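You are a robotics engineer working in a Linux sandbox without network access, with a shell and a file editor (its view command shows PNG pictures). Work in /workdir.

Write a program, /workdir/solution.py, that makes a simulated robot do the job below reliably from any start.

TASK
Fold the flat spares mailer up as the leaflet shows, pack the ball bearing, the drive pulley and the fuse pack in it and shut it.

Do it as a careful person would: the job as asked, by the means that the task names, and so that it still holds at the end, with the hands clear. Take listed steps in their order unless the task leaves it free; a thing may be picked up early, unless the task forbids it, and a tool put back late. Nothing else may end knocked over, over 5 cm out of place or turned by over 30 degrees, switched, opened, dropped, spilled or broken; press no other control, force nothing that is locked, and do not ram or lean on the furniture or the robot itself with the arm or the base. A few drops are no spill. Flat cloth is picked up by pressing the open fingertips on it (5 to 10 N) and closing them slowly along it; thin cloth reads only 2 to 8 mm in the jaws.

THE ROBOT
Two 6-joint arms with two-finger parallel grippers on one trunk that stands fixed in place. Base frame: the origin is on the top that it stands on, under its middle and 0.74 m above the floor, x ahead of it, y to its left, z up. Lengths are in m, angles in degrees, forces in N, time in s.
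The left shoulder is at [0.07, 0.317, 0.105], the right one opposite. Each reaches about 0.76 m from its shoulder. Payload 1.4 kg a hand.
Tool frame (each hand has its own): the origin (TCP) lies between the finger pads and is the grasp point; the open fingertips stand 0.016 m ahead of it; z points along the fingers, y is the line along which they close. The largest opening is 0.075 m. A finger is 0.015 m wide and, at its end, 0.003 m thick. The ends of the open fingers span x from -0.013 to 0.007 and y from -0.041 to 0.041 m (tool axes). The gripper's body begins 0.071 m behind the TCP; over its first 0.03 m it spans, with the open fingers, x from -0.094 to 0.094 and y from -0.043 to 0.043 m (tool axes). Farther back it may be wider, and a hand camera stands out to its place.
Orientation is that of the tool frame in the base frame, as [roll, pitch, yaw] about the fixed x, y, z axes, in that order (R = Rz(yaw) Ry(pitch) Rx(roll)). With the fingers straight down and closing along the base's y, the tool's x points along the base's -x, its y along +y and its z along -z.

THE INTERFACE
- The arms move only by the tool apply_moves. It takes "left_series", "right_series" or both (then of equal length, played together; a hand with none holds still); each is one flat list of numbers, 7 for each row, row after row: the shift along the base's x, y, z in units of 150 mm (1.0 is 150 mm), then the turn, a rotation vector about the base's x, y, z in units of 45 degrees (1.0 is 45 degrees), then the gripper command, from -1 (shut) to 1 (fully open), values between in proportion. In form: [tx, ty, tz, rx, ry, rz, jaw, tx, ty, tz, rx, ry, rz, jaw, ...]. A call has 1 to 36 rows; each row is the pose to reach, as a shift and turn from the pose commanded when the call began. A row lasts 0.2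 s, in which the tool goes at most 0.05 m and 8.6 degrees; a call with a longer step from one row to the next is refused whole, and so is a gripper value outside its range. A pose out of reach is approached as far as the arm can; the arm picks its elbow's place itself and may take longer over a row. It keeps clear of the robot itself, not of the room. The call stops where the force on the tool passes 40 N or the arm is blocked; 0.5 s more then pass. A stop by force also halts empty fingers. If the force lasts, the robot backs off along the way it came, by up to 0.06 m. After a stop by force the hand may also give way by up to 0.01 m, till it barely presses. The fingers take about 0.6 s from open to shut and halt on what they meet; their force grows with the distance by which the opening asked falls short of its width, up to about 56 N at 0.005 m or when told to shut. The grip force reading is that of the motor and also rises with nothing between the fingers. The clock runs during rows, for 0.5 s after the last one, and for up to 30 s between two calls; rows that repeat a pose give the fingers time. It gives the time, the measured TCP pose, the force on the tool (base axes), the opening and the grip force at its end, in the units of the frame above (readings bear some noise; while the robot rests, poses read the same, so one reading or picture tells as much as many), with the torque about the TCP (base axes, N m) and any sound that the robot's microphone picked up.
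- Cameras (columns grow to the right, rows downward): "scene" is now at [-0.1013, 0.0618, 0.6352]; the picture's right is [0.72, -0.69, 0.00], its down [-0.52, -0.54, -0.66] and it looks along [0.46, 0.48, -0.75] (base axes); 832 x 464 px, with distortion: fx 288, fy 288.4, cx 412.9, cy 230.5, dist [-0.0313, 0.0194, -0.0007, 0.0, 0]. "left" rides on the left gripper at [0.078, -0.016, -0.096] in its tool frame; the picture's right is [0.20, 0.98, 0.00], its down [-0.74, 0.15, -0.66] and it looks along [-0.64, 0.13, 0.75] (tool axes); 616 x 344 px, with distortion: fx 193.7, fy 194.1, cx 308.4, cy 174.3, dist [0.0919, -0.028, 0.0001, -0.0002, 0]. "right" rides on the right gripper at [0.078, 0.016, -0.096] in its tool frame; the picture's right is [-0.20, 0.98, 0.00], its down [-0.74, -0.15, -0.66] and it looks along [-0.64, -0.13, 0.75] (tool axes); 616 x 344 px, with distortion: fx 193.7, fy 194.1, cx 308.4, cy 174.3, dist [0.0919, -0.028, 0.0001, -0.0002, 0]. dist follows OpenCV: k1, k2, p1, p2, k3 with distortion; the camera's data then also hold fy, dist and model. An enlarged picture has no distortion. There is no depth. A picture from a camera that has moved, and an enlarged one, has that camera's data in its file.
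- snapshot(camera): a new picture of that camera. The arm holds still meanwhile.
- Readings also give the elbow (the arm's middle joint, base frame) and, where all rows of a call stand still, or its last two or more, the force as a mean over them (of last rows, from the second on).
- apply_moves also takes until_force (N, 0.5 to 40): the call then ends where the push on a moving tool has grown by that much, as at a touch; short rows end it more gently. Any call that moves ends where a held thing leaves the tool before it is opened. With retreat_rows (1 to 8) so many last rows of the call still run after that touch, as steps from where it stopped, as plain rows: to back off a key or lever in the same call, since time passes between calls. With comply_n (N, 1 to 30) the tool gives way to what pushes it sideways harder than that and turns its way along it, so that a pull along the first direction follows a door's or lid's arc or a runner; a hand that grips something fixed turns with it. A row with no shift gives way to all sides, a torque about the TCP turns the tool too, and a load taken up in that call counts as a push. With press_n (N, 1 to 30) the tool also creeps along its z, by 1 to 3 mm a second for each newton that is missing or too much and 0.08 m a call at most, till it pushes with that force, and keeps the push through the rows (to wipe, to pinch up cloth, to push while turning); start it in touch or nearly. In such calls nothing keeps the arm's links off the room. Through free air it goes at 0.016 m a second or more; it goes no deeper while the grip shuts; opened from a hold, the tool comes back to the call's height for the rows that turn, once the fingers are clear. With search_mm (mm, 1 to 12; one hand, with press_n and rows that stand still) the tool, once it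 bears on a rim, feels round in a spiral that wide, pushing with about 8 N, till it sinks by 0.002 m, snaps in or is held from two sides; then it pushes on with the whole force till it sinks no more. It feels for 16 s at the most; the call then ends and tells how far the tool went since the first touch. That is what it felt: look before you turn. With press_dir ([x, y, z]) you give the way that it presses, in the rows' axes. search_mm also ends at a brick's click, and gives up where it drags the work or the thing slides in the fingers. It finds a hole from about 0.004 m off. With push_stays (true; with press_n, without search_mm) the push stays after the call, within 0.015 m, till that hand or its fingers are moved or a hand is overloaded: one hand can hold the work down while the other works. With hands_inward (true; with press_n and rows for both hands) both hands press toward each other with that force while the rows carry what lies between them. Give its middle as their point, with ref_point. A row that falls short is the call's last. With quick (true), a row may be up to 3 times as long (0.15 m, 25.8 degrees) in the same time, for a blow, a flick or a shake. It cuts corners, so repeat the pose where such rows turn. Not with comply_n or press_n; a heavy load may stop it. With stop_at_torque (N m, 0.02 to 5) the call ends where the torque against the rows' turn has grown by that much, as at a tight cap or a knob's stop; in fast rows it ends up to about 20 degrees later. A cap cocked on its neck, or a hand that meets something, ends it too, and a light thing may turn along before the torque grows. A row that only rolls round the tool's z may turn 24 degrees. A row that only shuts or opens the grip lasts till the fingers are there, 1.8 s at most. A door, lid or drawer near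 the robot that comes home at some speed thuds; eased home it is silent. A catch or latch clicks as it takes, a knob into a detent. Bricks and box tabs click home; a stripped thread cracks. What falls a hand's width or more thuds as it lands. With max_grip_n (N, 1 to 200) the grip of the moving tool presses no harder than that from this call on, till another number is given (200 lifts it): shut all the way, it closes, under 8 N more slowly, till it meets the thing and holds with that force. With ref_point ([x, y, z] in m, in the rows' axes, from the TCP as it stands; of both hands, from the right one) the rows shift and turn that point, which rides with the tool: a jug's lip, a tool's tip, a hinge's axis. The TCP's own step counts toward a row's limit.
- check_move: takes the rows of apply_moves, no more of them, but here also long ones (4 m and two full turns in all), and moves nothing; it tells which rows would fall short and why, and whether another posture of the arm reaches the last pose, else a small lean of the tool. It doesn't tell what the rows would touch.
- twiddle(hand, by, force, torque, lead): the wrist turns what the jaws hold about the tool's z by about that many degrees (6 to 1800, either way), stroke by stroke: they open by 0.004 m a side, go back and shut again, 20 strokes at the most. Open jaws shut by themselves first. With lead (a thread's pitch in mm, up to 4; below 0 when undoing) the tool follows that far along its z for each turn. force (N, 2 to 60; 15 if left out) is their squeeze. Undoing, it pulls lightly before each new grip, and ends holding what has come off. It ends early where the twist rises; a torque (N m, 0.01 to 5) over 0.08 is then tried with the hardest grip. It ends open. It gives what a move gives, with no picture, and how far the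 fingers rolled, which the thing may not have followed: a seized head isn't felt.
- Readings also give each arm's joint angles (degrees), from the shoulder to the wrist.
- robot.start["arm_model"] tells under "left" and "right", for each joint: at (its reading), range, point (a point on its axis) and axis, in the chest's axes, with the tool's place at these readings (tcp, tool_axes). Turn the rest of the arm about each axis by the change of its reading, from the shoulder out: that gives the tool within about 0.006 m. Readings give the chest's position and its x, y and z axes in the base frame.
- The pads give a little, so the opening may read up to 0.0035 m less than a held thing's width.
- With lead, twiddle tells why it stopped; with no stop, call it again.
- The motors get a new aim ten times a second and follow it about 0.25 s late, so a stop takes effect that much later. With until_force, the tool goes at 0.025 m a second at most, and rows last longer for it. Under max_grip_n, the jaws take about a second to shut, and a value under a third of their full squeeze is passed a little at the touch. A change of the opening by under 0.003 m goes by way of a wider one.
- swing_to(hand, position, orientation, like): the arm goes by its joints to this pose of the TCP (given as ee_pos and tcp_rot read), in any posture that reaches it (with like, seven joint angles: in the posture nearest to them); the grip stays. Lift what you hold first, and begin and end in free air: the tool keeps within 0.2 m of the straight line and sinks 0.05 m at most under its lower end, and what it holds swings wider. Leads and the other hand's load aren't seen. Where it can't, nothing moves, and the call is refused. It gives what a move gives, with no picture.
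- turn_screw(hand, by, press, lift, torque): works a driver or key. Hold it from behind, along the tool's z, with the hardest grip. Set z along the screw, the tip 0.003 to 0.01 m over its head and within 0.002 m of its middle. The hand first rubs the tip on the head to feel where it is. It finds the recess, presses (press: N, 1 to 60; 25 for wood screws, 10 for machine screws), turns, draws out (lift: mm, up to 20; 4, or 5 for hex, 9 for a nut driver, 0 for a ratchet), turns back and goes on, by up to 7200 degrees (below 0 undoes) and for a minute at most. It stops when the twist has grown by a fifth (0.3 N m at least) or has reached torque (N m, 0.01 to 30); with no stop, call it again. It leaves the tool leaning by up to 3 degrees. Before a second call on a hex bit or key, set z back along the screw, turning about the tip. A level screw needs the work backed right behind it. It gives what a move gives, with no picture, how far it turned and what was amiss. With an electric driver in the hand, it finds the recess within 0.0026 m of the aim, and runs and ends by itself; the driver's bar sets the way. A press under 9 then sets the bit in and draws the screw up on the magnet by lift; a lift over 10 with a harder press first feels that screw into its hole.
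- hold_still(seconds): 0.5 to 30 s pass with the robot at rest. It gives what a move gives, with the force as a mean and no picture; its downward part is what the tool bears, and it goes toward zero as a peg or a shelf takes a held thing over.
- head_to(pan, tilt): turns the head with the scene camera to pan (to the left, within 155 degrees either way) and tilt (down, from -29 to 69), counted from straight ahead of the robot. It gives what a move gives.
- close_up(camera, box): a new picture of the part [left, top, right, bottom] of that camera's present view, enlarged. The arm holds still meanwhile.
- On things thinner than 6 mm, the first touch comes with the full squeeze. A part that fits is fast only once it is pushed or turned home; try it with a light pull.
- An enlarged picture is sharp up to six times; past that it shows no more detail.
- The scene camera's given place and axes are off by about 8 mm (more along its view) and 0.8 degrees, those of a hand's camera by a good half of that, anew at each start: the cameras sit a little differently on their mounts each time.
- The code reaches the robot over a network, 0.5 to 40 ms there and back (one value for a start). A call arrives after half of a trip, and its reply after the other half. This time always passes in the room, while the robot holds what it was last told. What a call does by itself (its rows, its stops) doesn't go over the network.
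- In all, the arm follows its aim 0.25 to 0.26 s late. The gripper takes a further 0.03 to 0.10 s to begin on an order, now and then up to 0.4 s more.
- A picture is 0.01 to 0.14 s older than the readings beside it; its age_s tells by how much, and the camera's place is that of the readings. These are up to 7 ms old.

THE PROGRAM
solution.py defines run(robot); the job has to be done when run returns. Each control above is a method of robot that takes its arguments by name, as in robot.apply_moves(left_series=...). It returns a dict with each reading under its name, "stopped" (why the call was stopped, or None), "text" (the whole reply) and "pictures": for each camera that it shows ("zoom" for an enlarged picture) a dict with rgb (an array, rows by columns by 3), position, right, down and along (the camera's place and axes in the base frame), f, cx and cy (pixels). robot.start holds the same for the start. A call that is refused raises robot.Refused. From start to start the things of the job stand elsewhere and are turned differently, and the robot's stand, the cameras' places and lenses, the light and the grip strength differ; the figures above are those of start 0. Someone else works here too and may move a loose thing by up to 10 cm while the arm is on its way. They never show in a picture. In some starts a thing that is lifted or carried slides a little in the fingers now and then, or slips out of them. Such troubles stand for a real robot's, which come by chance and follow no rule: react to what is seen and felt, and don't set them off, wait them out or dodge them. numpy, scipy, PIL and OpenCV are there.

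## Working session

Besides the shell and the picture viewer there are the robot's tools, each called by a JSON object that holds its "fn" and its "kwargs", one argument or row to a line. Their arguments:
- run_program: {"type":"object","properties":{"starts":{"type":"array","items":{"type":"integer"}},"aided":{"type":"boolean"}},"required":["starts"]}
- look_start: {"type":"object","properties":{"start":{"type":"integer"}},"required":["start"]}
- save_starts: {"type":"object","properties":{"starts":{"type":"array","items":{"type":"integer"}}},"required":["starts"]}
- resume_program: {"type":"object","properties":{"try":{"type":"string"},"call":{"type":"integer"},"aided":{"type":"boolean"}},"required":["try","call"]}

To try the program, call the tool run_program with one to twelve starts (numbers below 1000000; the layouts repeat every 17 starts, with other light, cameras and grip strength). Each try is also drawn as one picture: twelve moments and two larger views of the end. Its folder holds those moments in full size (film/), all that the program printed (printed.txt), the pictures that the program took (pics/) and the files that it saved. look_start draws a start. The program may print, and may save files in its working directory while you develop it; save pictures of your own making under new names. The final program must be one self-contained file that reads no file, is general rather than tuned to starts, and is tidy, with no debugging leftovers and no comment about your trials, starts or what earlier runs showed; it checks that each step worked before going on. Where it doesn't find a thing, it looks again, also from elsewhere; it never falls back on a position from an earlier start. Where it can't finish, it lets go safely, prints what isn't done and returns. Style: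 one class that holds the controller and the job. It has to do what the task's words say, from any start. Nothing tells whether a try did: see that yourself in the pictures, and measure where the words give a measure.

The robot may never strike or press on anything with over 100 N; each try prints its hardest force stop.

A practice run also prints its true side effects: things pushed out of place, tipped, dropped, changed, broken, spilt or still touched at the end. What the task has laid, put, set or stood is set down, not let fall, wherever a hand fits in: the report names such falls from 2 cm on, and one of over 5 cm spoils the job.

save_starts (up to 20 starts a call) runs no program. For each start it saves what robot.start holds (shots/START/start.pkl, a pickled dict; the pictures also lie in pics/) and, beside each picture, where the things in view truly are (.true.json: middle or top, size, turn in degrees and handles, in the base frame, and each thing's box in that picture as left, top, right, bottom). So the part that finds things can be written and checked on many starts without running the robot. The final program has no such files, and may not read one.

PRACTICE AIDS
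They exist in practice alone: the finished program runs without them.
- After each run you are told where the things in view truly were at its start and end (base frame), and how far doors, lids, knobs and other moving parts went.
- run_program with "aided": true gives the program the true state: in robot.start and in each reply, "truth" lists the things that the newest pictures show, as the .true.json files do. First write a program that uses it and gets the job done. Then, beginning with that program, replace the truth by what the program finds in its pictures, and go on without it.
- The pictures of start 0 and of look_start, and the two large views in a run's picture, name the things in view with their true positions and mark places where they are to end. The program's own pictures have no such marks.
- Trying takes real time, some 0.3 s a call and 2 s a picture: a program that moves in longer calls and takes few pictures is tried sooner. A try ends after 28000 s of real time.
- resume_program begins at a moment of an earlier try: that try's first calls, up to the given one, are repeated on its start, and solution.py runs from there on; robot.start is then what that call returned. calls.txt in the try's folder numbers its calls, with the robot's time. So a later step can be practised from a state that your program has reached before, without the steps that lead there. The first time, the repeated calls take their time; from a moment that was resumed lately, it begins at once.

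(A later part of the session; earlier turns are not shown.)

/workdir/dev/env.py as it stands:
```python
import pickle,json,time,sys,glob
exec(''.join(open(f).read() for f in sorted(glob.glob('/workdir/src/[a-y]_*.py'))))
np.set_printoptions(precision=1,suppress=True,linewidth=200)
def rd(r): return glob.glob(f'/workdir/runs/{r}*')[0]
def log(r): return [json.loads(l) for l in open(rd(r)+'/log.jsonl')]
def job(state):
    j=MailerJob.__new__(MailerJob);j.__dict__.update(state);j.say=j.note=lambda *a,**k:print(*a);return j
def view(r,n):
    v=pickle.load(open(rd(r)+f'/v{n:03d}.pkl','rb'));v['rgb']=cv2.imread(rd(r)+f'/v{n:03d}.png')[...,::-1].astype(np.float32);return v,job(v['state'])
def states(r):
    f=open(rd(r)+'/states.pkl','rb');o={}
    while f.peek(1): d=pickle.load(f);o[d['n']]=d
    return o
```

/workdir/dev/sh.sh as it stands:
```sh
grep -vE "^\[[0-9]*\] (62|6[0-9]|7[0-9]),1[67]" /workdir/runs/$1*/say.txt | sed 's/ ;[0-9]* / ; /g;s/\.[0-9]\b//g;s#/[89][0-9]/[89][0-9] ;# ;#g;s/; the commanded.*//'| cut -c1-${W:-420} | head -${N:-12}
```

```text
truly, at the end (base frame, m): flat spares mailer middle [0.457, 0.032, 0.002], turned 74.0 degrees; ball bearing middle [0.364, 0.515, 0.009], turned -45.0 degrees; flat spares mailer inside top [0.455, 0.033, 0.003], turned 74.0 degrees; drive pulley middle [0.289, 0.447, 0.009], turned -132.0 degrees; fuse pack middle [0.282, 0.604, 0.009], turned -65.0 degrees; flat spares mailer right lid wing middle [0.309, 0.185, 0.002], turned to 0.2 degrees (shut 90.0, open 0.0); flat spares mailer lid flap middle [0.203, 0.107, 0.002], turned to 0.4 degrees (shut 90.0, open 0.0); flat spares mailer right back ear middle [0.4, 0.169, 0.002], turned to 0.1 degrees (shut 90.0, open 0.0); flat spares mailer lid middle [0.283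, 0.083, 0.002], turned to 0.0 degrees (shut 90.0, open 0.0); flat spares mailer back wall middle [0.367, 0.059, 0.002], turned to -0.1 degrees (shut 90.0, open 0.0); flat spares mailer left back ear middle [0.335, -0.052, 0.002], turned to 0.3 degrees (shut 90.0, open 0.0); flat spares mailer left lid wing middle [0.25, -0.017, 0.002], turned to 0.3 degrees (shut 90.0, open 0.0); flat spares mailer right side middle [0.489, 0.143, 0.002], turned to 0.1 degrees (shut 90.0, open 0.0); flat spares mailer left side middle [0.424, -0.079, 0.002], turned to 0.2 degrees (shut 90.0, open 0.0); parts bin middle [-0.125, -0.26, 0.038], turned 93.0 degrees; flat spares mailer left front ear middle [0.515, -0.105, 0.002], turned to 0.1 degrees (shut 90.0, open 0.0)
truly, parts that move: flat spares mailer inner wall turns from 90 (shut) to 0 (open) degrees: -0 at the start, -0 to -0 on the way, -0 at the end; flat spares mailer wall top turns from 90 (shut) to 0 (open) degrees: -0 at the start, -0 to -0 on the way, 0 at the end; flat spares mailer front wall turns from 90 (shut) to 0 (open) degrees: -0 at the start, -0.3 to -0 on the way, -0.3 at the end; flat spares mailer right front ear turns from 90 (shut) to 0 (open) degrees: -0 at the start, -0 to 0.1 on the way, 0.1 at the end; flat spares mailer left front ear turns from 90 (shut) to 0 (open) degrees: -0 at the start, -0 to 0.1 on the way, 0.1 at the end; flat spares mailer right side turns from 90 (shut) to 0 (open) degrees: 0 at the start, 0 to 0.1 on the way, 0.1 at the end; flat spares mailer left side turns from 90 (shut) to 0 (open) degrees: 0 at the start, 0 to 0.2 on the way, 0.2 at the end; flat spares mailer back wall turns from 90 (shut) to 0 (open) degrees: -0 at the start, -0.2 to -0 on the way, -0.1 at the end
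Stopped: the blank would not come to the work spot. Not done: laying out the blank, the sides, the ears, the front wall, the back wall and the flap, the wings, packing the parts, shutting the lid.

start 14: the program ran to its end; ended at 1543 s after 561 calls; force stops 0; side effects: none; picture: runs/083_start14/film.png
truly, at the start (base frame, m): flat spares mailer middle [0.269, 0.29, 0.002], turned 70.0 degrees; ball bearing middle [0.242, 0.493, 0.009], turned 123.0 degrees; flat spares mailer inside top [0.268, 0.29, 0.003], turned 70.0 degrees; drive pulley middle [0.238, 0.101, 0.009], turned 144.0 degrees; fuse pack middle [0.149, 0.597, 0.009], turned -25.0 degrees; flat spares mailer wall top middle [0.383, 0.248, 0.002], turned to -0.0 degrees (shut 90.0, open 0.0); flat spares mailer front wall middle [0.357, 0.258, 0.002], turned to -0.0 degrees (shut 90.0, open 0.0); flat spares mailer inner wall middle [0.408, 0.239, 0.002], turned to -0.0 degrees (shut 90.0, open 0.0); flat spares mailer right front ear middle [0.398, 0.366, 0.002], turned to -0.0 degrees (shut 90.0, open 0.0); flat spares mailer right side middle [0.309, 0.398, 0.002], turned to 0.0 degrees (shut 90.0, open 0.0); flat spares mailer left front ear middle [0.319, 0.149, 0.002], turned to -0.0 degrees (shut 90.0, open 0.0); flat spares mailer left side middle [0.23, 0.181, 0.002], turned to 0.0 degrees (shut 90.0, open 0.0); flat spares mailer back wall middle [0.182, 0.322, 0.002], turned to -0.0 degrees (shut 90.0, open 0.0); flat spares mailer right back ear middle [0.222, 0.43, 0.002], turned to 0.0 degrees (shut 90.0, open 0.0); flat spares mailer left back ear middle [0.143, 0.213, 0.002], turned to 0.0 degrees (shut 90.0, open 0.0); flat spares mailer lid middle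 [0.099, 0.352, 0.002], turned to -0.0 degrees (shut 90.0, open 0.0)
truly, at the end (base frame, m): flat spares mailer middle [0.115, 0.1, 0.002], turned -153.0 degrees; ball bearing middle [0.087, 0.101, 0.012], turned 26.0 degrees; flat spares mailer inside top [0.116, 0.099, 0.003], turned -153.0 degrees; drive pulley middle [0.054, 0.071, 0.012], turned 116.0 degrees; fuse pack middle [0.085, 0.04, 0.012], turned -152.0 degrees; flat spares mailer left front ear middle [0.14, 0.188, 0.026], turned to 89.6 degrees (shut 90.0, open 0.0); flat spares mailer left side middle [0.196, 0.143, 0.026], turned to 89.0 degrees (shut 90.0, open 0.0); flat spares mailer wall top middle [0.084, 0.159, 0.05], turned to 81.0 degrees (shut 90.0, open 0.0); flat spares mailer front wall middle [0.083, 0.162, 0.026], turned to 89.5 degrees (shut 90.0, open 0.0); flat spares mailer inner wall middle [0.086, 0.156, 0.027], turned to 98.1 degrees (shut 90.0, open 0.0); flat spares mailer left lid wing middle [0.251, 0.058, 0.085], turned to 36.6 degrees (shut 90.0, open 0.0); flat spares mailer left back ear middle [0.202, 0.073, 0.026], turned to 92.0 degrees (shut 90.0, open 0.0); flat spares mailer lid flap middle [0.156, 0.022, 0.147], turned to 87.8 degrees (shut 90.0, open 0.0); flat spares mailer right lid wing middle [0.073, -0.046, 0.086], turned to 0.4 degrees (shut 90.0, open 0.0); flat spares mailer lid middle [0.166, 0.002, 0.083], turned to 71.3 degrees (shut 90.0, open 0.0); flat spares mailer back wall middle [0.157, 0.019, 0.01], turned to 21.2 degrees (shut 90.0, open 0.0)
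truly, parts that move: flat spares mailer wall top turns from 90 (shut) to 0 (open) degrees: -0 at the start, -0.1 to 86 on the way, 81 at the end; flat spares mailer front wall turns from 90 (shut) to 0 (open) degrees: -0 at the start, -0.1 to 90.7 on the way, 89.5 at the end; flat spares mailer inner wall turns from 90 (shut) to 0 (open) degrees: -0 at the start, -0 to 139.1 on the way, 98.1 at the end; flat spares mailer right front ear turns from 90 (shut) to 0 (open) degrees: -0 at the start, -31.1 to 157.5 on the way, 89.6 at the end; flat spares mailer right side turns from 90 (shut) to 0 (open) degrees: 0 at the start, 0 to 147.4 on the way, 91.5 at the end; flat spares mailer left front ear turns from 90 (shut) to 0 (open) degrees: -0 at the start, -55.9 to 158.1 on the way, 89.6 at the end; flat spares mailer left side turns from 90 (shut) to 0 (open) degrees: 0 at the start, 0 to 153.8 on the way, 89 at the end; flat spares mailer back wall turns from 90 (shut) to 0 (open) degrees: -0 at the start, -1 to 90.6 on the way, 21.2 at the end
A step was cut short: the drive pulley has moved
A step was cut short: the lid does not go down level
again 486 shut
again 497 shut
A step was cut short: the lid does not go down level
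again 544 shut
A step was cut short: a hand fell short of its path
Stopped: the lid does not stay shut. Not done: shutting the lid.

start 15: the program ran to its end; ended at 1121 s after 482 calls; force stops 0; side effects: none; picture: runs/083_start15/film.png
truly, at the start (base frame, m): flat spares mailer middle [0.257, 0.215, 0.002], turned 20.0 degrees; ball bearing middle [0.406, 0.395, 0.009], turned 0.0 degrees; flat spares mailer inside top [0.256, 0.217, 0.003], turned 20.0 degrees; drive pulley middle [0.439, 0.276, 0.009], turned -13.0 degrees; fuse pack middle [0.351, 0.535, 0.009], turned -95.0 degrees; flat spares mailer right side middle [0.366, 0.254, 0.002], turned to 0.0 degrees (shut 90.0, open 0.0); flat spares mailer right back ear middle [0.334, 0.342, 0.002], turned to 0.0 degrees (shut 90.0, open 0.0); flat spares mailer right front ear middle [0.398, 0.165, 0.002], turned to -0.0 degrees (shut 90.0, open 0.0); flat spares mailer right lid wing middle [0.293, 0.424, 0.002], turned to 0.0 degrees (shut 90.0, open 0.0); flat spares mailer back wall middle [0.225, 0.303, 0.002], turned to -0.0 degrees (shut 90.0, open 0.0); flat spares mailer front wall middle [0.289, 0.127, 0.002], turned to -0.0 degrees (shut 90.0, open 0.0); flat spares mailer wall top middle [0.298, 0.102, 0.002], turned to -0.0 degrees (shut 90.0, open 0.0); flat spares mailer lid middle [0.195, 0.385, 0.002], turned to -0.0 degrees (shut 90.0, open 0.0); flat spares mailer inner wall middle [0.307, 0.076, 0.002], turned to 0.0 degrees (shut 90.0, open 0.0); flat spares mailer left side middle [0.148, 0.176, 0.002], turned to 0.0 degrees (shut 90.0, open 0.0); flat spares mailer left back ear middle [0.117, 0.263, 0.002], turned to 0.0 degrees (shut 90.0, open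 0.0)
truly, at the end (base frame, m): flat spares mailer middle [0.287, 0.013, 0.002], turned -88.0 degrees; ball bearing middle [0.267, 0.053, 0.012], turned -119.0 degrees; flat spares mailer inside top [0.289, 0.013, 0.003], turned -88.0 degrees; drive pulley middle [0.277, -0.024, 0.012], turned -111.0 degrees; fuse pack middle [0.319, 0.015, 0.012], turned 92.0 degrees; flat spares mailer left side middle [0.284, 0.104, 0.026], turned to 89.8 degrees (shut 90.0, open 0.0); flat spares mailer left lid wing middle [0.289, 0.1, 0.028], turned to 87.8 degrees (shut 90.0, open 0.0); flat spares mailer right side middle [0.291, -0.079, 0.026], turned to 90.4 degrees (shut 90.0, open 0.0); flat spares mailer right lid wing middle [0.296, -0.075, 0.028], turned to 87.9 degrees (shut 90.0, open 0.0); flat spares mailer left front ear middle [0.219, 0.072, 0.026], turned to 89.6 degrees (shut 90.0, open 0.0); flat spares mailer left back ear middle [0.351, 0.08, 0.026], turned to 89.4 degrees (shut 90.0, open 0.0); flat spares mailer right front ear middle [0.224, -0.052, 0.025], turned to 89.6 degrees (shut 90.0, open 0.0); flat spares mailer right back ear middle [0.356, -0.049, 0.025], turned to 89.4 degrees (shut 90.0, open 0.0); flat spares mailer lid middle [0.294, 0.013, 0.046], turned to 95.4 degrees (shut 90.0, open 0.0); flat spares mailer wall top middle [0.221, 0.01, 0.05], turned to 81.9 degrees (shut 90.0, open 0.0); flat spares mailer inner wall middle [0.225, 0.01, 0.027], turned to 97.2 degrees (shut 90.0, open 0.0)
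truly, parts that move: flat spares mailer right side turns from 90 (shut) to 0 (open) degrees: 0 at the start, 0 to 155.4 on the way, 90.4 at the end; flat spares mailer right back ear turns from 90 (shut) to 0 (open) degrees: 0 at the start, -61.1 to 156.3 on the way, 89.4 at the end; flat spares mailer right front ear turns from 90 (shut) to 0 (open) degrees: -0 at the start, -61.2 to 158.6 on the way, 89.6 at the end; flat spares mailer right lid wing turns from 90 (shut) to 0 (open) degrees: 0 at the start, 0 to 145.7 on the way, 87.9 at the end; flat spares mailer back wall turns from 90 (shut) to 0 (open) degrees: -0 at the start, -0.9 to 87.5 on the way, 87.5 at the end; flat spares mailer front wall turns from 90 (shut) to 0 (open) degrees: -0 at the start, -0.1 to 90.7 on the way, 89.5 at the end; flat spares mailer wall top turns from 90 (shut) to 0 (open) degrees: -0 at the start, -0.1 to 83.4 on the way, 81.9 at the end; flat spares mailer lid turns from 90 (shut) to 0 (open) degrees: -0 at the start, -1.3 to 95.4 on the way, 95.4 at the end
The mailer is folded, packed and shut.

start 16: the program ran to its end; ended at 1146 s after 480 calls; force stops 0; side effects: none; picture: runs/083_start16/film.png
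truly, at the start (base frame, m): flat spares mailer middle [0.208, 0.143, 0.002], turned 60.0 degrees; ball bearing middle [0.38, 0.452, 0.009], turned 107.0 degrees; flat spares mailer inside top [0.206, 0.144, 0.003], turned 60.0 degrees; drive pulley middle [0.392, 0.009, 0.009], turned -170.0 degrees; fuse pack middle [0.171, 0.511, 0.009], turned 73.0 degrees; flat spares mailer right front ear middle [0.348, 0.196, 0.002], turned to -0.0 degrees (shut 90.0, open 0.0); flat spares mailer right side middle [0.265, 0.243, 0.002], turned to 0.0 degrees (shut 90.0, open 0.0); flat spares mailer right back ear middle [0.185, 0.289, 0.002], turned to 0.0 degrees (shut 90.0, open 0.0); flat spares mailer front wall middle [0.289, 0.097, 0.002], turned to -0.0 degrees (shut 90.0, open 0.0); flat spares mailer wall top middle [0.313, 0.083, 0.002], turned to -0.0 degrees (shut 90.0, open 0.0); flat spares mailer inner wall middle [0.336, 0.07, 0.002], turned to -0.0 degrees (shut 90.0, open 0.0); flat spares mailer back wall middle [0.127, 0.189, 0.002], turned to -0.0 degrees (shut 90.0, open 0.0); flat spares mailer right lid wing middle [0.1, 0.326, 0.002], turned to 0.0 degrees (shut 90.0, open 0.0); flat spares mailer left front ear middle [0.233, -0.004, 0.002], turned to -0.0 degrees (shut 90.0, open 0.0); flat spares mailer left side middle [0.15, 0.043, 0.002], turned to 0.0 degrees (shut 90.0, open 0.0); flat spares mailer lid middle [0.051, 0.233, 0.002], turned to -0.0 degrees (shut 90.0, open 0.0)
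truly, at the end (base frame, m): flat spares mailer middle [0.284, 0.021, 0.002], turned -96.0 degrees; ball bearing middle [0.27, 0.061, 0.012], turned 42.0 degrees; flat spares mailer inside top [0.286, 0.021, 0.003], turned -96.0 degrees; drive pulley middle [0.267, -0.016, 0.012], turned 127.0 degrees; fuse pack middle [0.317, 0.018, 0.012], turned -94.0 degrees; flat spares mailer left side middle [0.293, 0.112, 0.026], turned to 89.7 degrees (shut 90.0, open 0.0); flat spares mailer left lid wing middle [0.297, 0.107, 0.029], turned to 87.8 degrees (shut 90.0, open 0.0); flat spares mailer left front ear middle [0.225, 0.089, 0.026], turned to 89.6 degrees (shut 90.0, open 0.0); flat spares mailer left back ear middle [0.356, 0.079, 0.026], turned to 89.4 degrees (shut 90.0, open 0.0); flat spares mailer right side middle [0.275, -0.071, 0.026], turned to 89.7 degrees (shut 90.0, open 0.0); flat spares mailer right lid wing middle [0.28, -0.067, 0.029], turned to 87.8 degrees (shut 90.0, open 0.0); flat spares mailer wall top middle [0.218, 0.027, 0.05], turned to 80.9 degrees (shut 90.0, open 0.0); flat spares mailer lid middle [0.291, 0.02, 0.047], turned to 94.8 degrees (shut 90.0, open 0.0); flat spares mailer inner wall middle [0.222, 0.027, 0.027], turned to 98.1 degrees (shut 90.0, open 0.0); flat spares mailer lid flap middle [0.227, 0.026, 0.025], turned to 84.9 degrees (shut 90.0, open 0.0); flat spares mailer front wall middle [0.215, 0.027, 0.026], turned to 89.5 degrees (shut 90.0, open 0.0)
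truly, parts that move: flat spares mailer right front ear turns from 90 (shut) to 0 (open) degrees: -0 at the start, -23.6 to 157.7 on the way, 89.6 at the end; flat spares mailer right side turns from 90 (shut) to 0 (open) degrees: 0 at the start, 0 to 144.6 on the way, 89.7 at the end; flat spares mailer right back ear turns from 90 (shut) to 0 (open) degrees: 0 at the start, -23.6 to 156.7 on the way, 92.3 at the end; flat spares mailer front wall turns from 90 (shut) to 0 (open) degrees: -0 at the start, -0.1 to 90.7 on the way, 89.5 at the end; flat spares mailer wall top turns from 90 (shut) to 0 (open) degrees: -0 at the start, -0.1 to 81.8 on the way, 80.9 at the end; flat spares mailer inner wall turns from 90 (shut) to 0 (open) degrees: -0 at the start, -0 to 138.3 on the way, 98.1 at the end; flat spares mailer back wall turns from 90 (shut) to 0 (open) degrees: -0 at the start, -0.9 to 88 on the way, 88 at the end; flat spares mailer right lid wing turns from 90 (shut) to 0 (open) degrees: 0 at the start, -0.1 to 145.6 on the way, 87.8 at the end
The mailer is folded, packed and shut.

start 18: the program ran to its end; ended at 1173 s after 528 calls; force stops 0; side effects: none; picture: runs/083_start18/film.png
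truly, at the start (base frame, m): flat spares mailer middle [0.145, -0.132, 0.002], turned 98.0 degrees; ball bearing middle [0.367, 0.086, 0.009], turned -63.0 degrees; flat spares mailer inside top [0.143, -0.132, 0.003], turned 98.0 degrees; drive pulley middle [0.378, -0.23, 0.009], turned -45.0 degrees; fuse pack middle [0.344, 0.182, 0.009], turned -97.0 degrees; flat spares mailer left front ear middle [0.255, -0.233, 0.002], turned to -0.0 degrees (shut 90.0, open 0.0); flat spares mailer inner wall middle [0.291, -0.111, 0.002], turned to -0.0 degrees (shut 90.0, open 0.0); flat spares mailer wall top middle [0.264, -0.115, 0.002], turned to -0.0 degrees (shut 90.0, open 0.0); flat spares mailer front wall middle [0.237, -0.119, 0.002], turned to -0.0 degrees (shut 90.0, open 0.0); flat spares mailer left side middle [0.161, -0.246, 0.002], turned to 0.0 degrees (shut 90.0, open 0.0); flat spares mailer left back ear middle [0.069, -0.259, 0.002], turned to 0.0 degrees (shut 90.0, open 0.0); flat spares mailer right front ear middle [0.223, -0.004, 0.002], turned to -0.0 degrees (shut 90.0, open 0.0); flat spares mailer back wall middle [0.052, -0.145, 0.002], turned to -0.0 degrees (shut 90.0, open 0.0); flat spares mailer right side middle [0.129, -0.017, 0.002], turned to 0.0 degrees (shut 90.0, open 0.0); flat spares mailer left lid wing middle [-0.023, -0.261, 0.002], turned to 0.0 degrees (shut 90.0, open 0.0)
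truly, at the end (base frame, m): flat spares mailer middle [0.281, 0.015, 0.002], turned -92.0 degrees; ball bearing middle [0.264, 0.055, 0.012], turned -106.0 degrees; flat spares mailer inside top [0.283, 0.015, 0.003], turned -92.0 degrees; drive pulley middle [0.263, -0.025, 0.012], turned 52.0 degrees; fuse pack middle [0.312, 0.014, 0.012], turned -91.0 degrees; flat spares mailer left side middle [0.284, 0.107, 0.026], turned to 89.7 degrees (shut 90.0, open 0.0); flat spares mailer left lid wing middle [0.289, 0.103, 0.028], turned to 87.8 degrees (shut 90.0, open 0.0); flat spares mailer right side middle [0.279, -0.076, 0.026], turned to 89.8 degrees (shut 90.0, open 0.0); flat spares mailer left back ear middle [0.349, 0.078, 0.026], turned to 89.4 degrees (shut 90.0, open 0.0); flat spares mailer right lid wing middle [0.284, -0.073, 0.028], turned to 87.8 degrees (shut 90.0, open 0.0); flat spares mailer right front ear middle [0.214, -0.045, 0.026], turned to 89.6 degrees (shut 90.0, open 0.0); flat spares mailer right back ear middle [0.345, -0.051, 0.026], turned to 89.5 degrees (shut 90.0, open 0.0); flat spares mailer wall top middle [0.215, 0.017, 0.05], turned to 84.4 degrees (shut 90.0, open 0.0); flat spares mailer lid middle [0.288, 0.015, 0.046], turned to 95.3 degrees (shut 90.0, open 0.0); flat spares mailer inner wall middle [0.219, 0.017, 0.027], turned to 94.7 degrees (shut 90.0, open 0.0); flat spares mailer lid flap middle [0.224, 0.017, 0.024], turned to 84.4 degrees (shut 90.0, open 0.0)
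truly, parts that move: flat spares mailer left front ear turns from 90 (shut) to 0 (open) degrees: -0 at the start, -41.4 to 158.3 on the way, 89.6 at the end; flat spares mailer inner wall turns from 90 (shut) to 0 (open) degrees: -0 at the start, -0 to 139.3 on the way, 94.7 at the end; flat spares mailer wall top turns from 90 (shut) to 0 (open) degrees: -0 at the start, -0 to 86.3 on the way, 84.4 at the end; flat spares mailer front wall turns from 90 (shut) to 0 (open) degrees: -0 at the start, -0.1 to 90.7 on the way, 89.4 at the end; flat spares mailer left side turns from 90 (shut) to 0 (open) degrees: 0 at the start, 0 to 149.8 on the way, 89.7 at the end; flat spares mailer left back ear turns from 90 (shut) to 0 (open) degrees: 0 at the start, -41.3 to 156 on the way, 89.4 at the end; flat spares mailer right front ear turns from 90 (shut) to 0 (open) degrees: -0 at the start, -38.1 to 157.4 on the way, 89.6 at the end; flat spares mailer back wall turns from 90 (shut) to 0 (open) degrees: -0 at the start, -0.9 to 87.6 on the way, 87.6 at the end
A step was cut short: the drive pulley has moved
The mailer is folded, packed and shut.

start 20: the program ran to its end; ended at 285 s after 200 calls; force stops 0; side effects: none; picture: runs/083_start20/film.png
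truly, at the start (base frame, m): flat spares mailer middle [0.251, -0.016, 0.002], turned 106.0 degrees; ball bearing middle [0.285, 0.24, 0.009], turned 78.0 degrees; flat spares mailer inside top [0.25, -0.017, 0.003], turned 106.0 degrees; drive pulley middle [0.282, -0.204, 0.009], turned -61.0 degrees; fuse pack middle [0.197, 0.356, 0.009], turned -122.0 degrees; flat spares mailer right front ear middle [0.31, 0.121, 0.002], turned to -0.0 degrees (shut 90.0, open 0.0); flat spares mailer left front ear middle [0.375, -0.101, 0.002], turned to -0.0 degrees (shut 90.0, open 0.0); flat spares mailer left side middle [0.283, -0.127, 0.002], turned to 0.0 degrees (shut 90.0, open 0.0); flat spares mailer left back ear middle [0.194, -0.153, 0.002], turned to 0.0 degrees (shut 90.0, open 0.0); flat spares mailer right side middle [0.219, 0.095, 0.002], turned to 0.0 degrees (shut 90.0, open 0.0); flat spares mailer inner wall middle [0.393, 0.025, 0.002], turned to -0.0 degrees (shut 90.0, open 0.0); flat spares mailer wall top middle [0.367, 0.017, 0.002], turned to -0.0 degrees (shut 90.0, open 0.0); flat spares mailer front wall middle [0.341, 0.01, 0.002], turned to -0.0 degrees (shut 90.0, open 0.0); flat spares mailer left lid wing middle [0.104, -0.168, 0.002], turned to 0.0 degrees (shut 90.0, open 0.0); flat spares mailer back wall middle [0.162, -0.042, 0.002], turned to -0.0 degrees (shut 90.0, open 0.0); flat spares mailer right back ear middle [0.13, 0.069, 0.002], turned to 0.0 degrees (shut 90.0, open 0.0)
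truly, at the end (base frame, m): flat spares mailer middle [0.33, 0.068, 0.002], turned -179.0 degrees; ball bearing middle [0.314, 0.404, 0.009], turned 119.0 degrees; flat spares mailer inside top [0.33, 0.066, 0.003], turned -179.0 degrees; drive pulley middle [0.306, -0.401, 0.009], turned -101.0 degrees; fuse pack middle [0.197, 0.356, 0.009], turned -122.0 degrees; flat spares mailer lid flap middle [0.335, -0.197, 0.002], turned to 0.3 degrees (shut 90.0, open 0.0); flat spares mailer inner wall middle [0.327, 0.215, 0.002], turned to -0.0 degrees (shut 90.0, open 0.0); flat spares mailer wall top middle [0.328, 0.188, 0.002], turned to -0.0 degrees (shut 90.0, open 0.0); flat spares mailer right front ear middle [0.213, 0.16, 0.002], turned to 0.2 degrees (shut 90.0, open 0.0); flat spares mailer front wall middle [0.328, 0.161, 0.002], turned to 0.0 degrees (shut 90.0, open 0.0); flat spares mailer right lid wing middle [0.229, -0.118, 0.002], turned to 0.2 degrees (shut 90.0, open 0.0); flat spares mailer lid middle [0.334, -0.114, 0.002], turned to -0.0 degrees (shut 90.0, open 0.0); flat spares mailer left front ear middle [0.444, 0.165, 0.002], turned to 0.1 degrees (shut 90.0, open 0.0); flat spares mailer left lid wing middle [0.439, -0.114, 0.002], turned to 0.2 degrees (shut 90.0, open 0.0); flat spares mailer right side middle [0.215, 0.065, 0.002], turned to 0.2 degrees (shut 90.0, open 0.0); flat spares mailer right back ear middle [0.217, -0.027, 0.002], turned to 0.2 degrees (shut 90.0, open 0.0)
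truly, parts that move: flat spares mailer right front ear turns from 90 (shut) to 0 (open) degrees: -0 at the start, -0 to 0.2 on the way, 0.2 at the end; flat spares mailer left front ear turns from 90 (shut) to 0 (open) degrees: -0 at the start, -0 to 0.1 on the way, 0.1 at the end; flat spares mailer left side turns from 90 (shut) to 0 (open) degrees: 0 at the start, 0 to 0.2 on the way, 0.2 at the end; flat spares mailer left back ear turns from 90 (shut) to 0 (open) degrees: 0 at the start, 0 to 0.2 on the way, 0.2 at the end; flat spares mailer right side turns from 90 (shut) to 0 (open) degrees: 0 at the start, 0 to 0.2 on the way, 0.2 at the end; flat spares mailer inner wall turns from 90 (shut) to 0 (open) degrees: -0 at the start, -0 to -0 on the way, -0 at the end; flat spares mailer wall top turns from 90 (shut) to 0 (open) degrees: -0 at the start, -0 to -0 on the way, -0 at the end; flat spares mailer front wall turns from 90 (shut) to 0 (open) degrees: -0 at the start, -0.2 to -0 on the way, 0 at the end
Stopped: the blank would not come to the work spot. Not done: laying out the blank, the sides, the ears, the front wall, the back wall and the flap, the wings, packing the parts, shutting the lid.

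start 28: the program ran to its end; ended at 1384 s after 581 calls; force stops 0; side effects: none; picture: runs/083_start28/film.png
truly, at the start (base frame, m): flat spares mailer middle [0.339, 0.046, 0.002], turned 49.0 degrees; ball bearing middle [0.626, 0.148, 0.009], turned -39.0 degrees; flat spares mailer inside top [0.337, 0.047, 0.003], turned 49.0 degrees; drive pulley middle [0.221, -0.181, 0.009], turned -166.0 degrees; fuse pack middle [0.43, 0.354, 0.009], turned -70.0 degrees; flat spares mailer right back ear middle [0.343, 0.194, 0.002], turned to 0.0 degrees (shut 90.0, open 0.0); flat spares mailer right lid wing middle [0.267, 0.246, 0.002], turned to 0.0 degrees (shut 90.0, open 0.0); flat spares mailer right side middle [0.414, 0.134, 0.002], turned to 0.0 degrees (shut 90.0, open 0.0); flat spares mailer left front ear middle [0.336, -0.103, 0.002], turned to -0.0 degrees (shut 90.0, open 0.0); flat spares mailer back wall middle [0.268, 0.107, 0.002], turned to -0.0 degrees (shut 90.0, open 0.0); flat spares mailer lid middle [0.201, 0.164, 0.002], turned to -0.0 degrees (shut 90.0, open 0.0); flat spares mailer right front ear middle [0.486, 0.072, 0.002], turned to -0.0 degrees (shut 90.0, open 0.0); flat spares mailer inner wall middle [0.451, -0.05, 0.002], turned to -0.0 degrees (shut 90.0, open 0.0); flat spares mailer wall top middle [0.43, -0.032, 0.002], turned to -0.0 degrees (shut 90.0, open 0.0); flat spares mailer lid flap middle [0.137, 0.218, 0.002], turned to 0.0 degrees (shut 90.0, open 0.0); flat spares mailer front wall middle [0.409, -0.015, 0.002], turned to -0.0 degrees (shut 90.0, open 0.0)
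truly, at the end (base frame, m): flat spares mailer middle [0.24, 0.075, 0.002], turned -99.0 degrees; ball bearing middle [0.225, 0.119, 0.012], turned 34.0 degrees; flat spares mailer inside top [0.241, 0.075, 0.003], turned -99.0 degrees; drive pulley middle [0.223, 0.036, 0.012], turned 165.0 degrees; fuse pack middle [0.27, 0.072, 0.012], turned 80.0 degrees; flat spares mailer left side middle [0.254, 0.165, 0.026], turned to 91.6 degrees (shut 90.0, open 0.0); flat spares mailer left lid wing middle [0.355, 0.146, 0.101], turned to 85.4 degrees (shut 90.0, open 0.0); flat spares mailer left front ear middle [0.184, 0.147, 0.025], turned to 89.6 degrees (shut 90.0, open 0.0); flat spares mailer left back ear middle [0.314, 0.128, 0.025], turned to 92.2 degrees (shut 90.0, open 0.0); flat spares mailer wall top middle [0.174, 0.086, 0.05], turned to 84.2 degrees (shut 90.0, open 0.0); flat spares mailer inner wall middle [0.178, 0.085, 0.027], turned to 94.9 degrees (shut 90.0, open 0.0); flat spares mailer front wall middle [0.171, 0.086, 0.026], turned to 89.4 degrees (shut 90.0, open 0.0); flat spares mailer lid flap middle [0.354, 0.057, 0.166], turned to 74.3 degrees (shut 90.0, open 0.0); flat spares mailer lid middle [0.358, 0.056, 0.094], turned to 39.6 degrees (shut 90.0, open 0.0); flat spares mailer back wall middle [0.327, 0.062, 0.017], turned to 38.4 degrees (shut 90.0, open 0.0); flat spares mailer right lid wing middle [0.327, -0.031, 0.101], turned to 75.4 degrees (shut 90.0, open 0.0)
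truly, parts that move: flat spares mailer right back ear turns from 90 (shut) to 0 (open) degrees: 0 at the start, -70.8 to 156.6 on the way, 92.3 at the end; flat spares mailer right lid wing turns from 90 (shut) to 0 (open) degrees: 0 at the start, 0 to 143.6 on the way, 75.4 at the end; flat spares mailer right side turns from 90 (shut) to 0 (open) degrees: 0 at the start, 0 to 158.4 on the way, 88.9 at the end; flat spares mailer left front ear turns from 90 (shut) to 0 (open) degrees: -0 at the start, -38.7 to 157.6 on the way, 89.6 at the end; flat spares mailer back wall turns from 90 (shut) to 0 (open) degrees: -0 at the start, -0.9 to 85.9 on the way, 38.4 at the end; flat spares mailer lid turns from 90 (shut) to 0 (open) degrees: -0 at the start, -1.2 to 80 on the way, 39.6 at the end; flat spares mailer right front ear turns from 90 (shut) to 0 (open) degrees: -0 at the start, -70.8 to 156.8 on the way, 89.6 at the end; flat spares mailer inner wall turns from 90 (shut) to 0 (open) degrees: -0 at the start, -0 to 138.4 on the way, 94.9 at the end
A step was cut short: the drive pulley has moved
A step was cut short: stopped in row 3 (right hand): the arm was blocked; the commanded pose is now the measured one
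again 485 shut
again 515 shut
again 545 shut
Stopped: the lid does not stay shut. Not done: shutting the lid.
```

```bash
cd /workdir; cp -r src /tmp/src_083
for s in 5 14 28 4 8 9 15 16 18; do echo == $s; awk '/OK 7/{f=1} f' runs/083_start$s/say.txt | grep -v "^  obs" | sed 's/ ;[0-9]* / ; /g;s/\.[0-9]\b//g;s#/[89][0-9]/[89][0-9] ;# ;#g;s/ F[-0-9,]*//g' | head -4 | cut -c1-300; done; for s in 5 14 28 4 8 9; do grep -E "OK 7" -B12 runs/083_start$s/say.txt | grep obs | tail -1; grep -E "OK 6" -B12 runs/083_start$s/say.txt | grep obs | tail -1; done
```

```text
== 5
[443] OK 7 pack | 290,14,2,-94,0 rbe=91
[454] 83,164,95 47/-0/73 ; 83,125,122 64/3/73 ; 74,80,133 83/5/73 ; 67,48,133 91/15/73 ; 65,33,130 91/26/73 ; 62,19,123 91/36/73 ; 56,12,120 91/41/73 ; 54,13,117 90/41/73 ; | 293,17,2,-91,0 bw=90 ls=91 l=41
[458] 51,-26,112 90/41/73 ; 51,-8,116 91/34/90 ; 51,-5,113 90/34/100 ; 51,-2,111 90/34/109 ; | 290,16,1,-93,0 llw=85 l=34 lf=109
  >>463 stopped in row 2 (right hand): the held thing left the tool; the commanded pose is now the measured one
== 14
[439] OK 7 pack | 283,2,2,-92,0 rs=90
[450] 69,163,96 49/1/74 ; 68,125,119 66/3/74 ; 65,82,132 83/5/74 ; 62,50,134 90/14/74 ; 59,38,130 91/24/74 ; 57,24,125 91/34/74 ; 52,14,119 90/41/74 ; 51,13,117 91/41/74 ; | 283,2,2,-91,0 bw=91 l=41
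[454] 48,-25,112 91/41/74 ; 49,-7,116 91/34/90 ; 47,-3,114 90/34/102 ; 47,-3,110 91/35/108 ; | 281,1,1,-93,0 l=35 lf=108
  >>459 stopped in row 2 (right hand): the held thing left the tool; the commanded pose is now the measured one
== 28
[452] OK 7 pack | 278,13,2,-92,0
[463] 83,165,98 48/-0/74 ; 84,126,124 65/2/74 ; 77,77,130 85/5/74 ; 69,48,134 90/16/74 ; 65,32,129 91/28/74 ; 62,18,122 91/38/74 ; 58,12,121 90/41/74 ; 57,11,119 90/41/74 ; | 282,16,2,-89,0 bw=90 ls=91 l=41
  >>467 stopped in row 2 (right hand): the held thing left the tool; the commanded pose is now the measured one
[468] 53,-27,113 90/41/74 ; 53,-8,117 90/35/90 ; 52,-4,115 90/34/103 ; 52,1,116 90/30/77 ; | 276,16,2,-91,0 l=30 lf=77
== 4
[420] OK 7 pack | 281,22,2,-90,0
[431] 62,168,94 47/0/73 ; 60,130,119 64/2/73 ; 58,89,132 79/4/73 ; 56,53,134 90/12/73 ; 55,38,129 91/22/73 ; 55,26,123 91/32/73 ; 51,13,116 90/42/73 ; 47,3,108 91/50/73 ; | 280,21,2,-91,0 bw=91 llw=88 l=50
[435] 51,-43,95 90/59/73 ; 51,-39,93 90/62/74 ; 50,-38,91 90/62/87 ; 48,-34,89 90/62/102 ; | 279,21,2,-91,0 bw=90 l=62 lf=102
[443] 50,-41,75 91/71/95 ; 49,-41,72 88/74/95 ; 49,-40,62 86/82/93 ; 51,-39,61 87/84/92 ; 50,-39,61 86/87/91 ; 51,-40,58 87/92/88 ; 51,-42,52 89/94/86 ; | 280,21,2,-91,0 l=94 lf=86 rlw=88 rs=90 wt=81
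== 8
[532] OK 7 pack | 286,7,2,-91,0
[543] 61,170,95 48/0/73 ; 61,132,120 63/2/73 ; 59,90,133 79/4/73 ; 56,54,134 91/12/73 ; 55,42,130 90/21/73 ; 55,30,124 91/30/73 ; 51,16,116 90/41/73 ; 47,7,108 91/49/73 ; | 283,5,2,-93,0 bw=91 llw=87 ls=90 l=49 rlw=86
[547] 50,-40,97 91/57/73 ; 51,-37,93 90/62/76 ; 51,-36,89 90/63/89 ; 48,-34,88 90/63/103 ; | 282,5,2,-93,0 bw=90 l=63 lf=103 rlw=87
[555] 50,-38,74 91/71/99 ; 50,-40,67 90/76/98 ; 49,-40,61 87/82/94 ; 49,-39,61 86/85/92 ; 49,-38,61 86/88/91 ; 50,-37,57 87/92/87 ; 51,-39,53 87/95/85 ; | 284,5,2,-92,0 bw=87 llw=88 l=95 lf=85
== 9
[448] OK 7 pack | 291,23,2,-92,0
[459] 65,165,96 49/1/74 ; 64,128,118 65/2/74 ; 61,87,133 81/4/74 ; 59,53,134 90/13/74 ; 58,38,128 91/24/74 ; 58,25,121 91/34/74 ; 53,13,114 91/43/74 ; 49,3,105 91/52/74 ; | 289,22,2,-93,0 bw=91 llw=88 ls=90 l=52 rlw=88
[463] 51,-43,96 92/60/74 ; 52,-39,93 90/62/74 ; 52,-38,90 91/63/88 ; 51,-35,88 91/63/100 ; | 288,21,2,-94,0 l=63 lf=100
[471] 52,-40,74 91/72/96 ; 50,-41,72 89/74/96 ; 50,-41,60 87/83/93 ; 50,-39,60 88/84/93 ; 50,-39,60 87/88/90 ; 52,-39,56 87/93/87 ; 52,-39,53 87/94/85 ; | 289,21,2,-94,0 bw=87 l=94 lf=85 wt=83
== 15
[443] OK 7 pack | 288,14,2,-87,0
[454] 62,167,93 47/0/73 ; 61,131,118 63/2/73 ; 59,89,133 78/4/73 ; 57,54,134 90/11/73 ; 57,40,129 91/21/73 ; 57,28,123 90/30/73 ; 51,14,115 91/42/73 ; 47,5,108 91/49/73 ; | 287,13,2,-88,0 bw=91 llw=87 l=49 rlw=88
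[458] 51,-43,96 90/59/73 ; 52,-40,94 90/62/73 ; 52,-38,90 91/63/90 ; 50,-33,88 90/64/106 ; | 286,12,2,-88,0 bw=90 l=64 lf=106
[466] 51,-40,74 91/72/99 ; 51,-42,67 90/77/97 ; 50,-41,61 87/83/94 ; 50,-40,59 86/86/91 ; 50,-39,61 87/88/90 ; 50,-38,57 87/93/87 ; 51,-40,53 88/95/85 ; | 287,12,2,-88,0 bw=88 llw=88 l=95 lf=85
== 16
[442] OK 7 pack | 286,23,2,-94,0
[453] 59,168,96 48/1/73 ; 60,130,120 64/2/73 ; 59,89,132 80/4/73 ; 57,51,133 91/12/73 ; 56,38,128 90/23/73 ; 56,27,122 91/32/73 ; 52,14,115 91/41/73 ; 49,4,107 90/49/73 ; | 284,22,2,-96,0 bw=90 l=49
[457] 53,-43,97 90/58/73 ; 53,-39,94 90/61/75 ; 52,-38,92 90/61/89 ; 50,-36,91 91/61/103 ; | 283,22,2,-96,0 llw=87 l=61 lf=103
[465] 51,-40,74 91/70/102 ; 51,-41,66 91/75/101 ; 50,-41,61 90/80/98 ; 50,-39,61 86/84/96 ; 49,-39,61 86/87/91 ; 51,-39,59 87/91/89 ; 51,-40,53 88/94/86 ; | 284,21,2,-96,0 bw=88 l=94 lf=86 rlw=88
== 18
[488] OK 7 pack | 283,17,2,-90,0
[499] 63,169,92 47/0/73 ; 60,132,117 62/2/73 ; 59,89,132 79/4/73 ; 57,54,133 91/11/73 ; 56,44,130 91/19/73 ; 55,29,122 91/31/73 ; 51,17,115 90/41/73 ; 46,7,107 90/50/73 ; | 280,15,2,-92,0 bw=90 l=50
[503] 51,-39,97 91/58/73 ; 50,-37,95 90/62/77 ; 50,-36,92 91/62/92 ; 49,-33,90 91/62/102 ; | 279,15,2,-92,0 llw=87 l=62 lf=102
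[511] 49,-38,76 91/71/102 ; 49,-40,68 91/75/101 ; 48,-40,61 88/82/95 ; 49,-39,60 87/86/92 ; 49,-38,61 87/89/90 ; 50,-38,58 87/93/87 ; 49,-40,54 88/95/85 ; | 281,15,2,-92,0 bw=88 l=95 lf=85 rlw=88
obs442 [281.7 20.4 -93. ] err[ 0.7 -0.6 -0. ] 195 1.00
obs369 [282. 21.7 -92.9] err[ 0.6 -0.2 0.1] 189 0.97 back=32-1 rw=85-2
obs438 [276.5 -5.9 -91.5] err[ 0.2 -0.2 0. ] 179 1.00
obs354 [276.5 -5.7 -91.5] err[ 0.2 -0. 0.1] 174 0.98 back=33-2 rw=86-2
obs451 [272.3 18.6 -91.8] err[ 0.4 0. -0.1] 193 1.00
obs353 [272.6 18.3 -91.8] err[ 0.2 -0.3 0. ] 194 0.99 back=33-1 rw=85-2
obs419 [262.3 22.3 -90.1] err[ 0.1 0.2 -0. ] 215 1.00
obs347 [275.2 29.5 -94.7] err[ 0.4 0.1 -0. ] 190 0.97 back=32-3 rw=86-2
obs531 [263.8 12.8 -90.8] err[ 0.3 -0.2 -0.2] 200 1.00
obs406 [264.1 12.8 -90.7] err[ 0.4 -0.1 -0.2] 188 0.99 back=33-3 rw=85-2
obs447 [282.3 27. -92.1] err[ 0.4 0.1 -0.2] 197 1.00
obs369 [282.9 27.4 -92. ] err[ 0.6 -0.1 -0. ] 188 0.97 back=33-2 rw=85-1
```

```bash
cd /workdir; cat dev/ang.py; python3 dev/ang.py 083_start5 443 454; python3 dev/ang.py 083_start14 439 450;  python3 dev/ang.py 083_start28 452 463; python3 dev/ang.py 083_start4 420 431; cat dev/tr.py
```

```text
# ang.py run a b : true panel angles per call
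exec(open('/workdir/dev/env.py').read())
for l in log(sys.argv[1]):
    if int(sys.argv[2])<=l['n']<=int(sys.argv[3]):
        T=l['T'];m=T['flat spares mailer']
        print(l['n'],(1e3*vec(*m['centre'])).round(),m['yaw'],m['tilt'],' '.join(''.join(w[0] for w in k.split())+f'={t["now"]:.0f}' for k,t in sorted(T.items()) if 'now' in t))
443 [290.  14.   2.] -94.0 0 bw=33 fw=89 iw=96 lbe=92 lfe=90 llw=85 ls=89 l=-1 lf=73 rbe=91 rfe=90 rlw=85 rs=89 wt=83
444 [290.  14.   2.] -94.0 0 bw=33 fw=89 iw=96 lbe=92 lfe=90 llw=85 ls=90 l=-1 lf=73 rbe=91 rfe=90 rlw=85 rs=89 wt=83
445 [290.  14.   2.] -94.0 0 bw=33 fw=89 iw=96 lbe=92 lfe=90 llw=85 ls=90 l=-1 lf=73 rbe=91 rfe=90 rlw=85 rs=89 wt=83
446 [293.  16.   2.] -91.0 0 bw=32 fw=89 iw=96 lbe=92 lfe=90 llw=85 ls=90 l=-1 lf=73 rbe=91 rfe=90 rlw=85 rs=89 wt=83
447 [296.  18.   2.] -90.0 0 bw=47 fw=89 iw=96 lbe=92 lfe=90 llw=85 ls=91 l=-0 lf=73 rbe=91 rfe=90 rlw=85 rs=89 wt=83
448 [297.  19.   2.] -89.0 1 bw=64 fw=90 iw=96 lbe=92 lfe=90 llw=85 ls=91 l=3 lf=73 rbe=91 rfe=90 rlw=85 rs=89 wt=83
449 [297.  19.   2.] -89.0 0 bw=83 fw=90 iw=96 lbe=92 lfe=90 llw=85 ls=91 l=5 lf=73 rbe=91 rfe=90 rlw=85 rs=89 wt=83
450 [295.  18.   2.] -90.0 0 bw=91 fw=90 iw=96 lbe=92 lfe=90 llw=85 ls=91 l=15 lf=73 rbe=91 rfe=90 rlw=85 rs=89 wt=83
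451 [294.  17.   2.] -91.0 0 bw=91 fw=90 iw=96 lbe=92 lfe=90 llw=85 ls=91 l=26 lf=73 rbe=91 rfe=90 rlw=85 rs=89 wt=83
452 [293.  17.   2.] -91.0 0 bw=91 fw=90 iw=96 lbe=92 lfe=90 llw=85 ls=91 l=36 lf=73 rbe=91 rfe=90 rlw=85 rs=89 wt=83
453 [293.  17.   2.] -91.0 0 bw=91 fw=89 iw=96 lbe=92 lfe=90 llw=85 ls=91 l=41 lf=73 rbe=91 rfe=90 rlw=85 rs=89 wt=83
454 [293.  17.   2.] -91.0 0 bw=90 fw=89 iw=96 lbe=92 lfe=90 llw=85 ls=91 l=41 lf=73 rbe=91 rfe=90 rlw=85 rs=89 wt=83
439 [283.   2.   2.] -92.0 0 bw=33 fw=89 iw=95 lbe=93 lfe=90 llw=86 ls=91 l=-1 lf=74 rbe=93 rfe=90 rlw=86 rs=90 wt=84
440 [283.   2.   2.] -92.0 0 bw=33 fw=89 iw=95 lbe=92 lfe=90 llw=86 ls=92 l=-1 lf=74 rbe=93 rfe=90 rlw=86 rs=90 wt=84
441 [283.   1.   2.] -92.0 0 bw=33 fw=89 iw=95 lbe=92 lfe=90 llw=86 ls=92 l=-1 lf=74 rbe=93 rfe=90 rlw=86 rs=90 wt=84
442 [286.   3.   2.] -90.0 0 bw=31 fw=89 iw=95 lbe=92 lfe=90 llw=86 ls=92 l=-1 lf=74 rbe=93 rfe=90 rlw=86 rs=90 wt=84
443 [286.   4.   2.] -90.0 0 bw=49 fw=89 iw=95 lbe=92 lfe=90 llw=86 ls=92 l=1 lf=74 rbe=93 rfe=90 rlw=86 rs=90 wt=84
444 [286.   4.   2.] -90.0 0 bw=66 fw=89 iw=95 lbe=92 lfe=90 llw=86 ls=92 l=3 lf=74 rbe=93 rfe=90 rlw=86 rs=90 wt=84
445 [286.   4.   2.] -90.0 0 bw=83 fw=89 iw=95 lbe=92 lfe=90 llw=86 ls=92 l=5 lf=74 rbe=93 rfe=90 rlw=86 rs=90 wt=84
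446 [285.   2.   2.] -91.0 0 bw=90 fw=89 iw=95 lbe=92 lfe=90 llw=86 ls=92 l=14 lf=74 rbe=93 rfe=90 rlw=86 rs=90 wt=84
447 [284.   2.   2.] -91.0 0 bw=91 fw=89 iw=95 lbe=92 lfe=90 llw=86 ls=92 l=24 lf=74 rbe=93 rfe=90 rlw=86 rs=90 wt=84
448 [284.   2.   2.] -91.0 0 bw=91 fw=89 iw=95 lbe=92 lfe=90 llw=86 ls=92 l=34 lf=74 rbe=93 rfe=90 rlw=86 rs=90 wt=84
449 [283.   2.   2.] -91.0 0 bw=90 fw=89 iw=95 lbe=92 lfe=90 llw=85 ls=92 l=41 lf=74 rbe=93 rfe=90 rlw=86 rs=90 wt=84
450 [283.   2.   2.] -91.0 0 bw=91 fw=89 iw=95 lbe=92 lfe=90 llw=85 ls=92 l=41 lf=74 rbe=93 rfe=90 rlw=86 rs=90 wt=84
452 [278.  13.   2.] -92.0 0 bw=34 fw=89 iw=94 lbe=92 lfe=90 llw=85 ls=89 l=-1 lf=74 rbe=92 rfe=90 rlw=85 rs=90 wt=85
453 [278.  12.   2.] -92.0 0 bw=34 fw=89 iw=94 lbe=92 lfe=90 llw=85 ls=90 l=-1 lf=74 rbe=92 rfe=90 rlw=85 rs=90 wt=85
454 [278.  12.   2.] -92.0 0 bw=34 fw=89 iw=94 lbe=92 lfe=90 llw=85 ls=90 l=-1 lf=74 rbe=92 rfe=90 rlw=85 rs=90 wt=85
455 [281.  15.   2.] -90.0 0 bw=33 fw=89 iw=94 lbe=92 lfe=90 llw=85 ls=90 l=-1 lf=74 rbe=92 rfe=90 rlw=85 rs=90 wt=85
456 [284.  16.   2.] -88.0 0 bw=48 fw=89 iw=94 lbe=92 lfe=90 llw=85 ls=91 l=-0 lf=74 rbe=92 rfe=90 rlw=85 rs=90 wt=85
457 [286.  18.   2.] -87.0 0 bw=65 fw=89 iw=94 lbe=92 lfe=90 llw=85 ls=91 l=2 lf=74 rbe=92 rfe=90 rlw=85 rs=90 wt=85
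458 [286.  19.   2.] -86.0 0 bw=85 fw=89 iw=94 lbe=92 lfe=90 llw=85 ls=91 l=5 lf=74 rbe=92 rfe=90 rlw=85 rs=90 wt=85
459 [284.  17.   2.] -88.0 0 bw=90 fw=89 iw=94 lbe=92 lfe=90 llw=85 ls=91 l=16 lf=74 rbe=92 rfe=90 rlw=85 rs=90 wt=85
460 [283.  16.   2.] -89.0 0 bw=91 fw=89 iw=94 lbe=92 lfe=90 llw=85 ls=91 l=28 lf=74 rbe=92 rfe=90 rlw=85 rs=90 wt=85
461 [282.  16.   2.] -89.0 0 bw=91 fw=89 iw=94 lbe=92 lfe=90 llw=85 ls=91 l=38 lf=74 rbe=92 rfe=90 rlw=85 rs=90 wt=85
462 [282.  16.   2.] -89.0 0 bw=90 fw=89 iw=94 lbe=92 lfe=90 llw=85 ls=91 l=41 lf=74 rbe=92 rfe=90 rlw=85 rs=90 wt=85
463 [282.  16.   2.] -89.0 0 bw=90 fw=89 iw=94 lbe=92 lfe=90 llw=85 ls=91 l=41 lf=74 rbe=92 rfe=90 rlw=85 rs=90 wt=85
420 [281.  22.   2.] -90.0 0 bw=32 fw=90 iw=98 lbe=92 lfe=90 llw=86 ls=89 l=-1 lf=73 rbe=92 rfe=90 rlw=86 rs=89 wt=82
421 [281.  22.   2.] -90.0 0 bw=33 fw=90 iw=98 lbe=92 lfe=90 llw=86 ls=90 l=-1 lf=73 rbe=92 rfe=90 rlw=86 rs=89 wt=82
422 [281.  22.   2.] -90.0 0 bw=33 fw=90 iw=98 lbe=92 lfe=90 llw=86 ls=90 l=-1 lf=73 rbe=92 rfe=90 rlw=86 rs=89 wt=82
423 [281.  22.   2.] -90.0 0 bw=34 fw=90 iw=98 lbe=92 lfe=90 llw=86 ls=90 l=-1 lf=73 rbe=92 rfe=90 rlw=86 rs=89 wt=82
424 [281.  22.   2.] -90.0 0 bw=47 fw=90 iw=98 lbe=92 lfe=90 llw=86 ls=90 l=0 lf=73 rbe=92 rfe=90 rlw=86 rs=89 wt=82
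425 [281.  22.   2.] -90.0 0 bw=64 fw=90 iw=98 lbe=92 lfe=90 llw=86 ls=90 l=2 lf=73 rbe=92 rfe=90 rlw=86 rs=89 wt=82
426 [281.  22.   2.] -90.0 0 bw=79 fw=90 iw=98 lbe=92 lfe=90 llw=86 ls=90 l=4 lf=73 rbe=92 rfe=90 rlw=86 rs=89 wt=82
427 [281.  22.   2.] -90.0 0 bw=90 fw=90 iw=98 lbe=92 lfe=90 llw=86 ls=90 l=12 lf=73 rbe=92 rfe=90 rlw=86 rs=89 wt=82
428 [281.  22.   2.] -90.0 0 bw=91 fw=90 iw=98 lbe=92 lfe=90 llw=86 ls=90 l=22 lf=73 rbe=92 rfe=90 rlw=86 rs=89 wt=82
429 [280.  21.   2.] -91.0 0 bw=91 fw=90 iw=98 lbe=92 lfe=90 llw=86 ls=90 l=32 lf=73 rbe=92 rfe=90 rlw=86 rs=89 wt=82
430 [280.  21.   2.] -91.0 0 bw=90 fw=90 iw=98 lbe=92 lfe=90 llw=86 ls=90 l=42 lf=73 rbe=92 rfe=90 rlw=86 rs=89 wt=82
431 [280.  21.   2.] -91.0 0 bw=91 fw=90 iw=98 lbe=92 lfe=90 llw=88 ls=90 l=50 lf=73 rbe=92 rfe=90 rlw=86 rs=89 wt=82
exec(open('/workdir/dev/env.py').read())
# tr.py run from to : per call forces and tips
r=sys.argv[1];st=states(r);j=job(st[min(st,key=lambda n:abs(n-int(sys.argv[3])))])
for l in log(r):
    if int(sys.argv[2])<=l['n']<=int(sys.argv[3]) and 'left_force' in l['r']:
        m=l['T'].get('flat spares mailer',{})
        j.reading=l['r']
        for k in('aim','command','way','force'): setattr(j,k,{h:vec(*v) for h,v in l[k].items()})
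        B=lambda p:apply(np.linalg.inv(flat_frame(j.place)),p)
        print(l['n'],l['r']['clock'],*[f"{h[0]} aim{B(j.target(h)[:3,3])} tip{B(j.tip(h))} F{np.round(rot(z=-j.place[2])@l['r'][h+'_force']).astype(int)} q{j.joints(h).round().astype(int)} c{j.command[h].round().astype(int)}" for h in (sys.argv[4:] or HANDS)])
```

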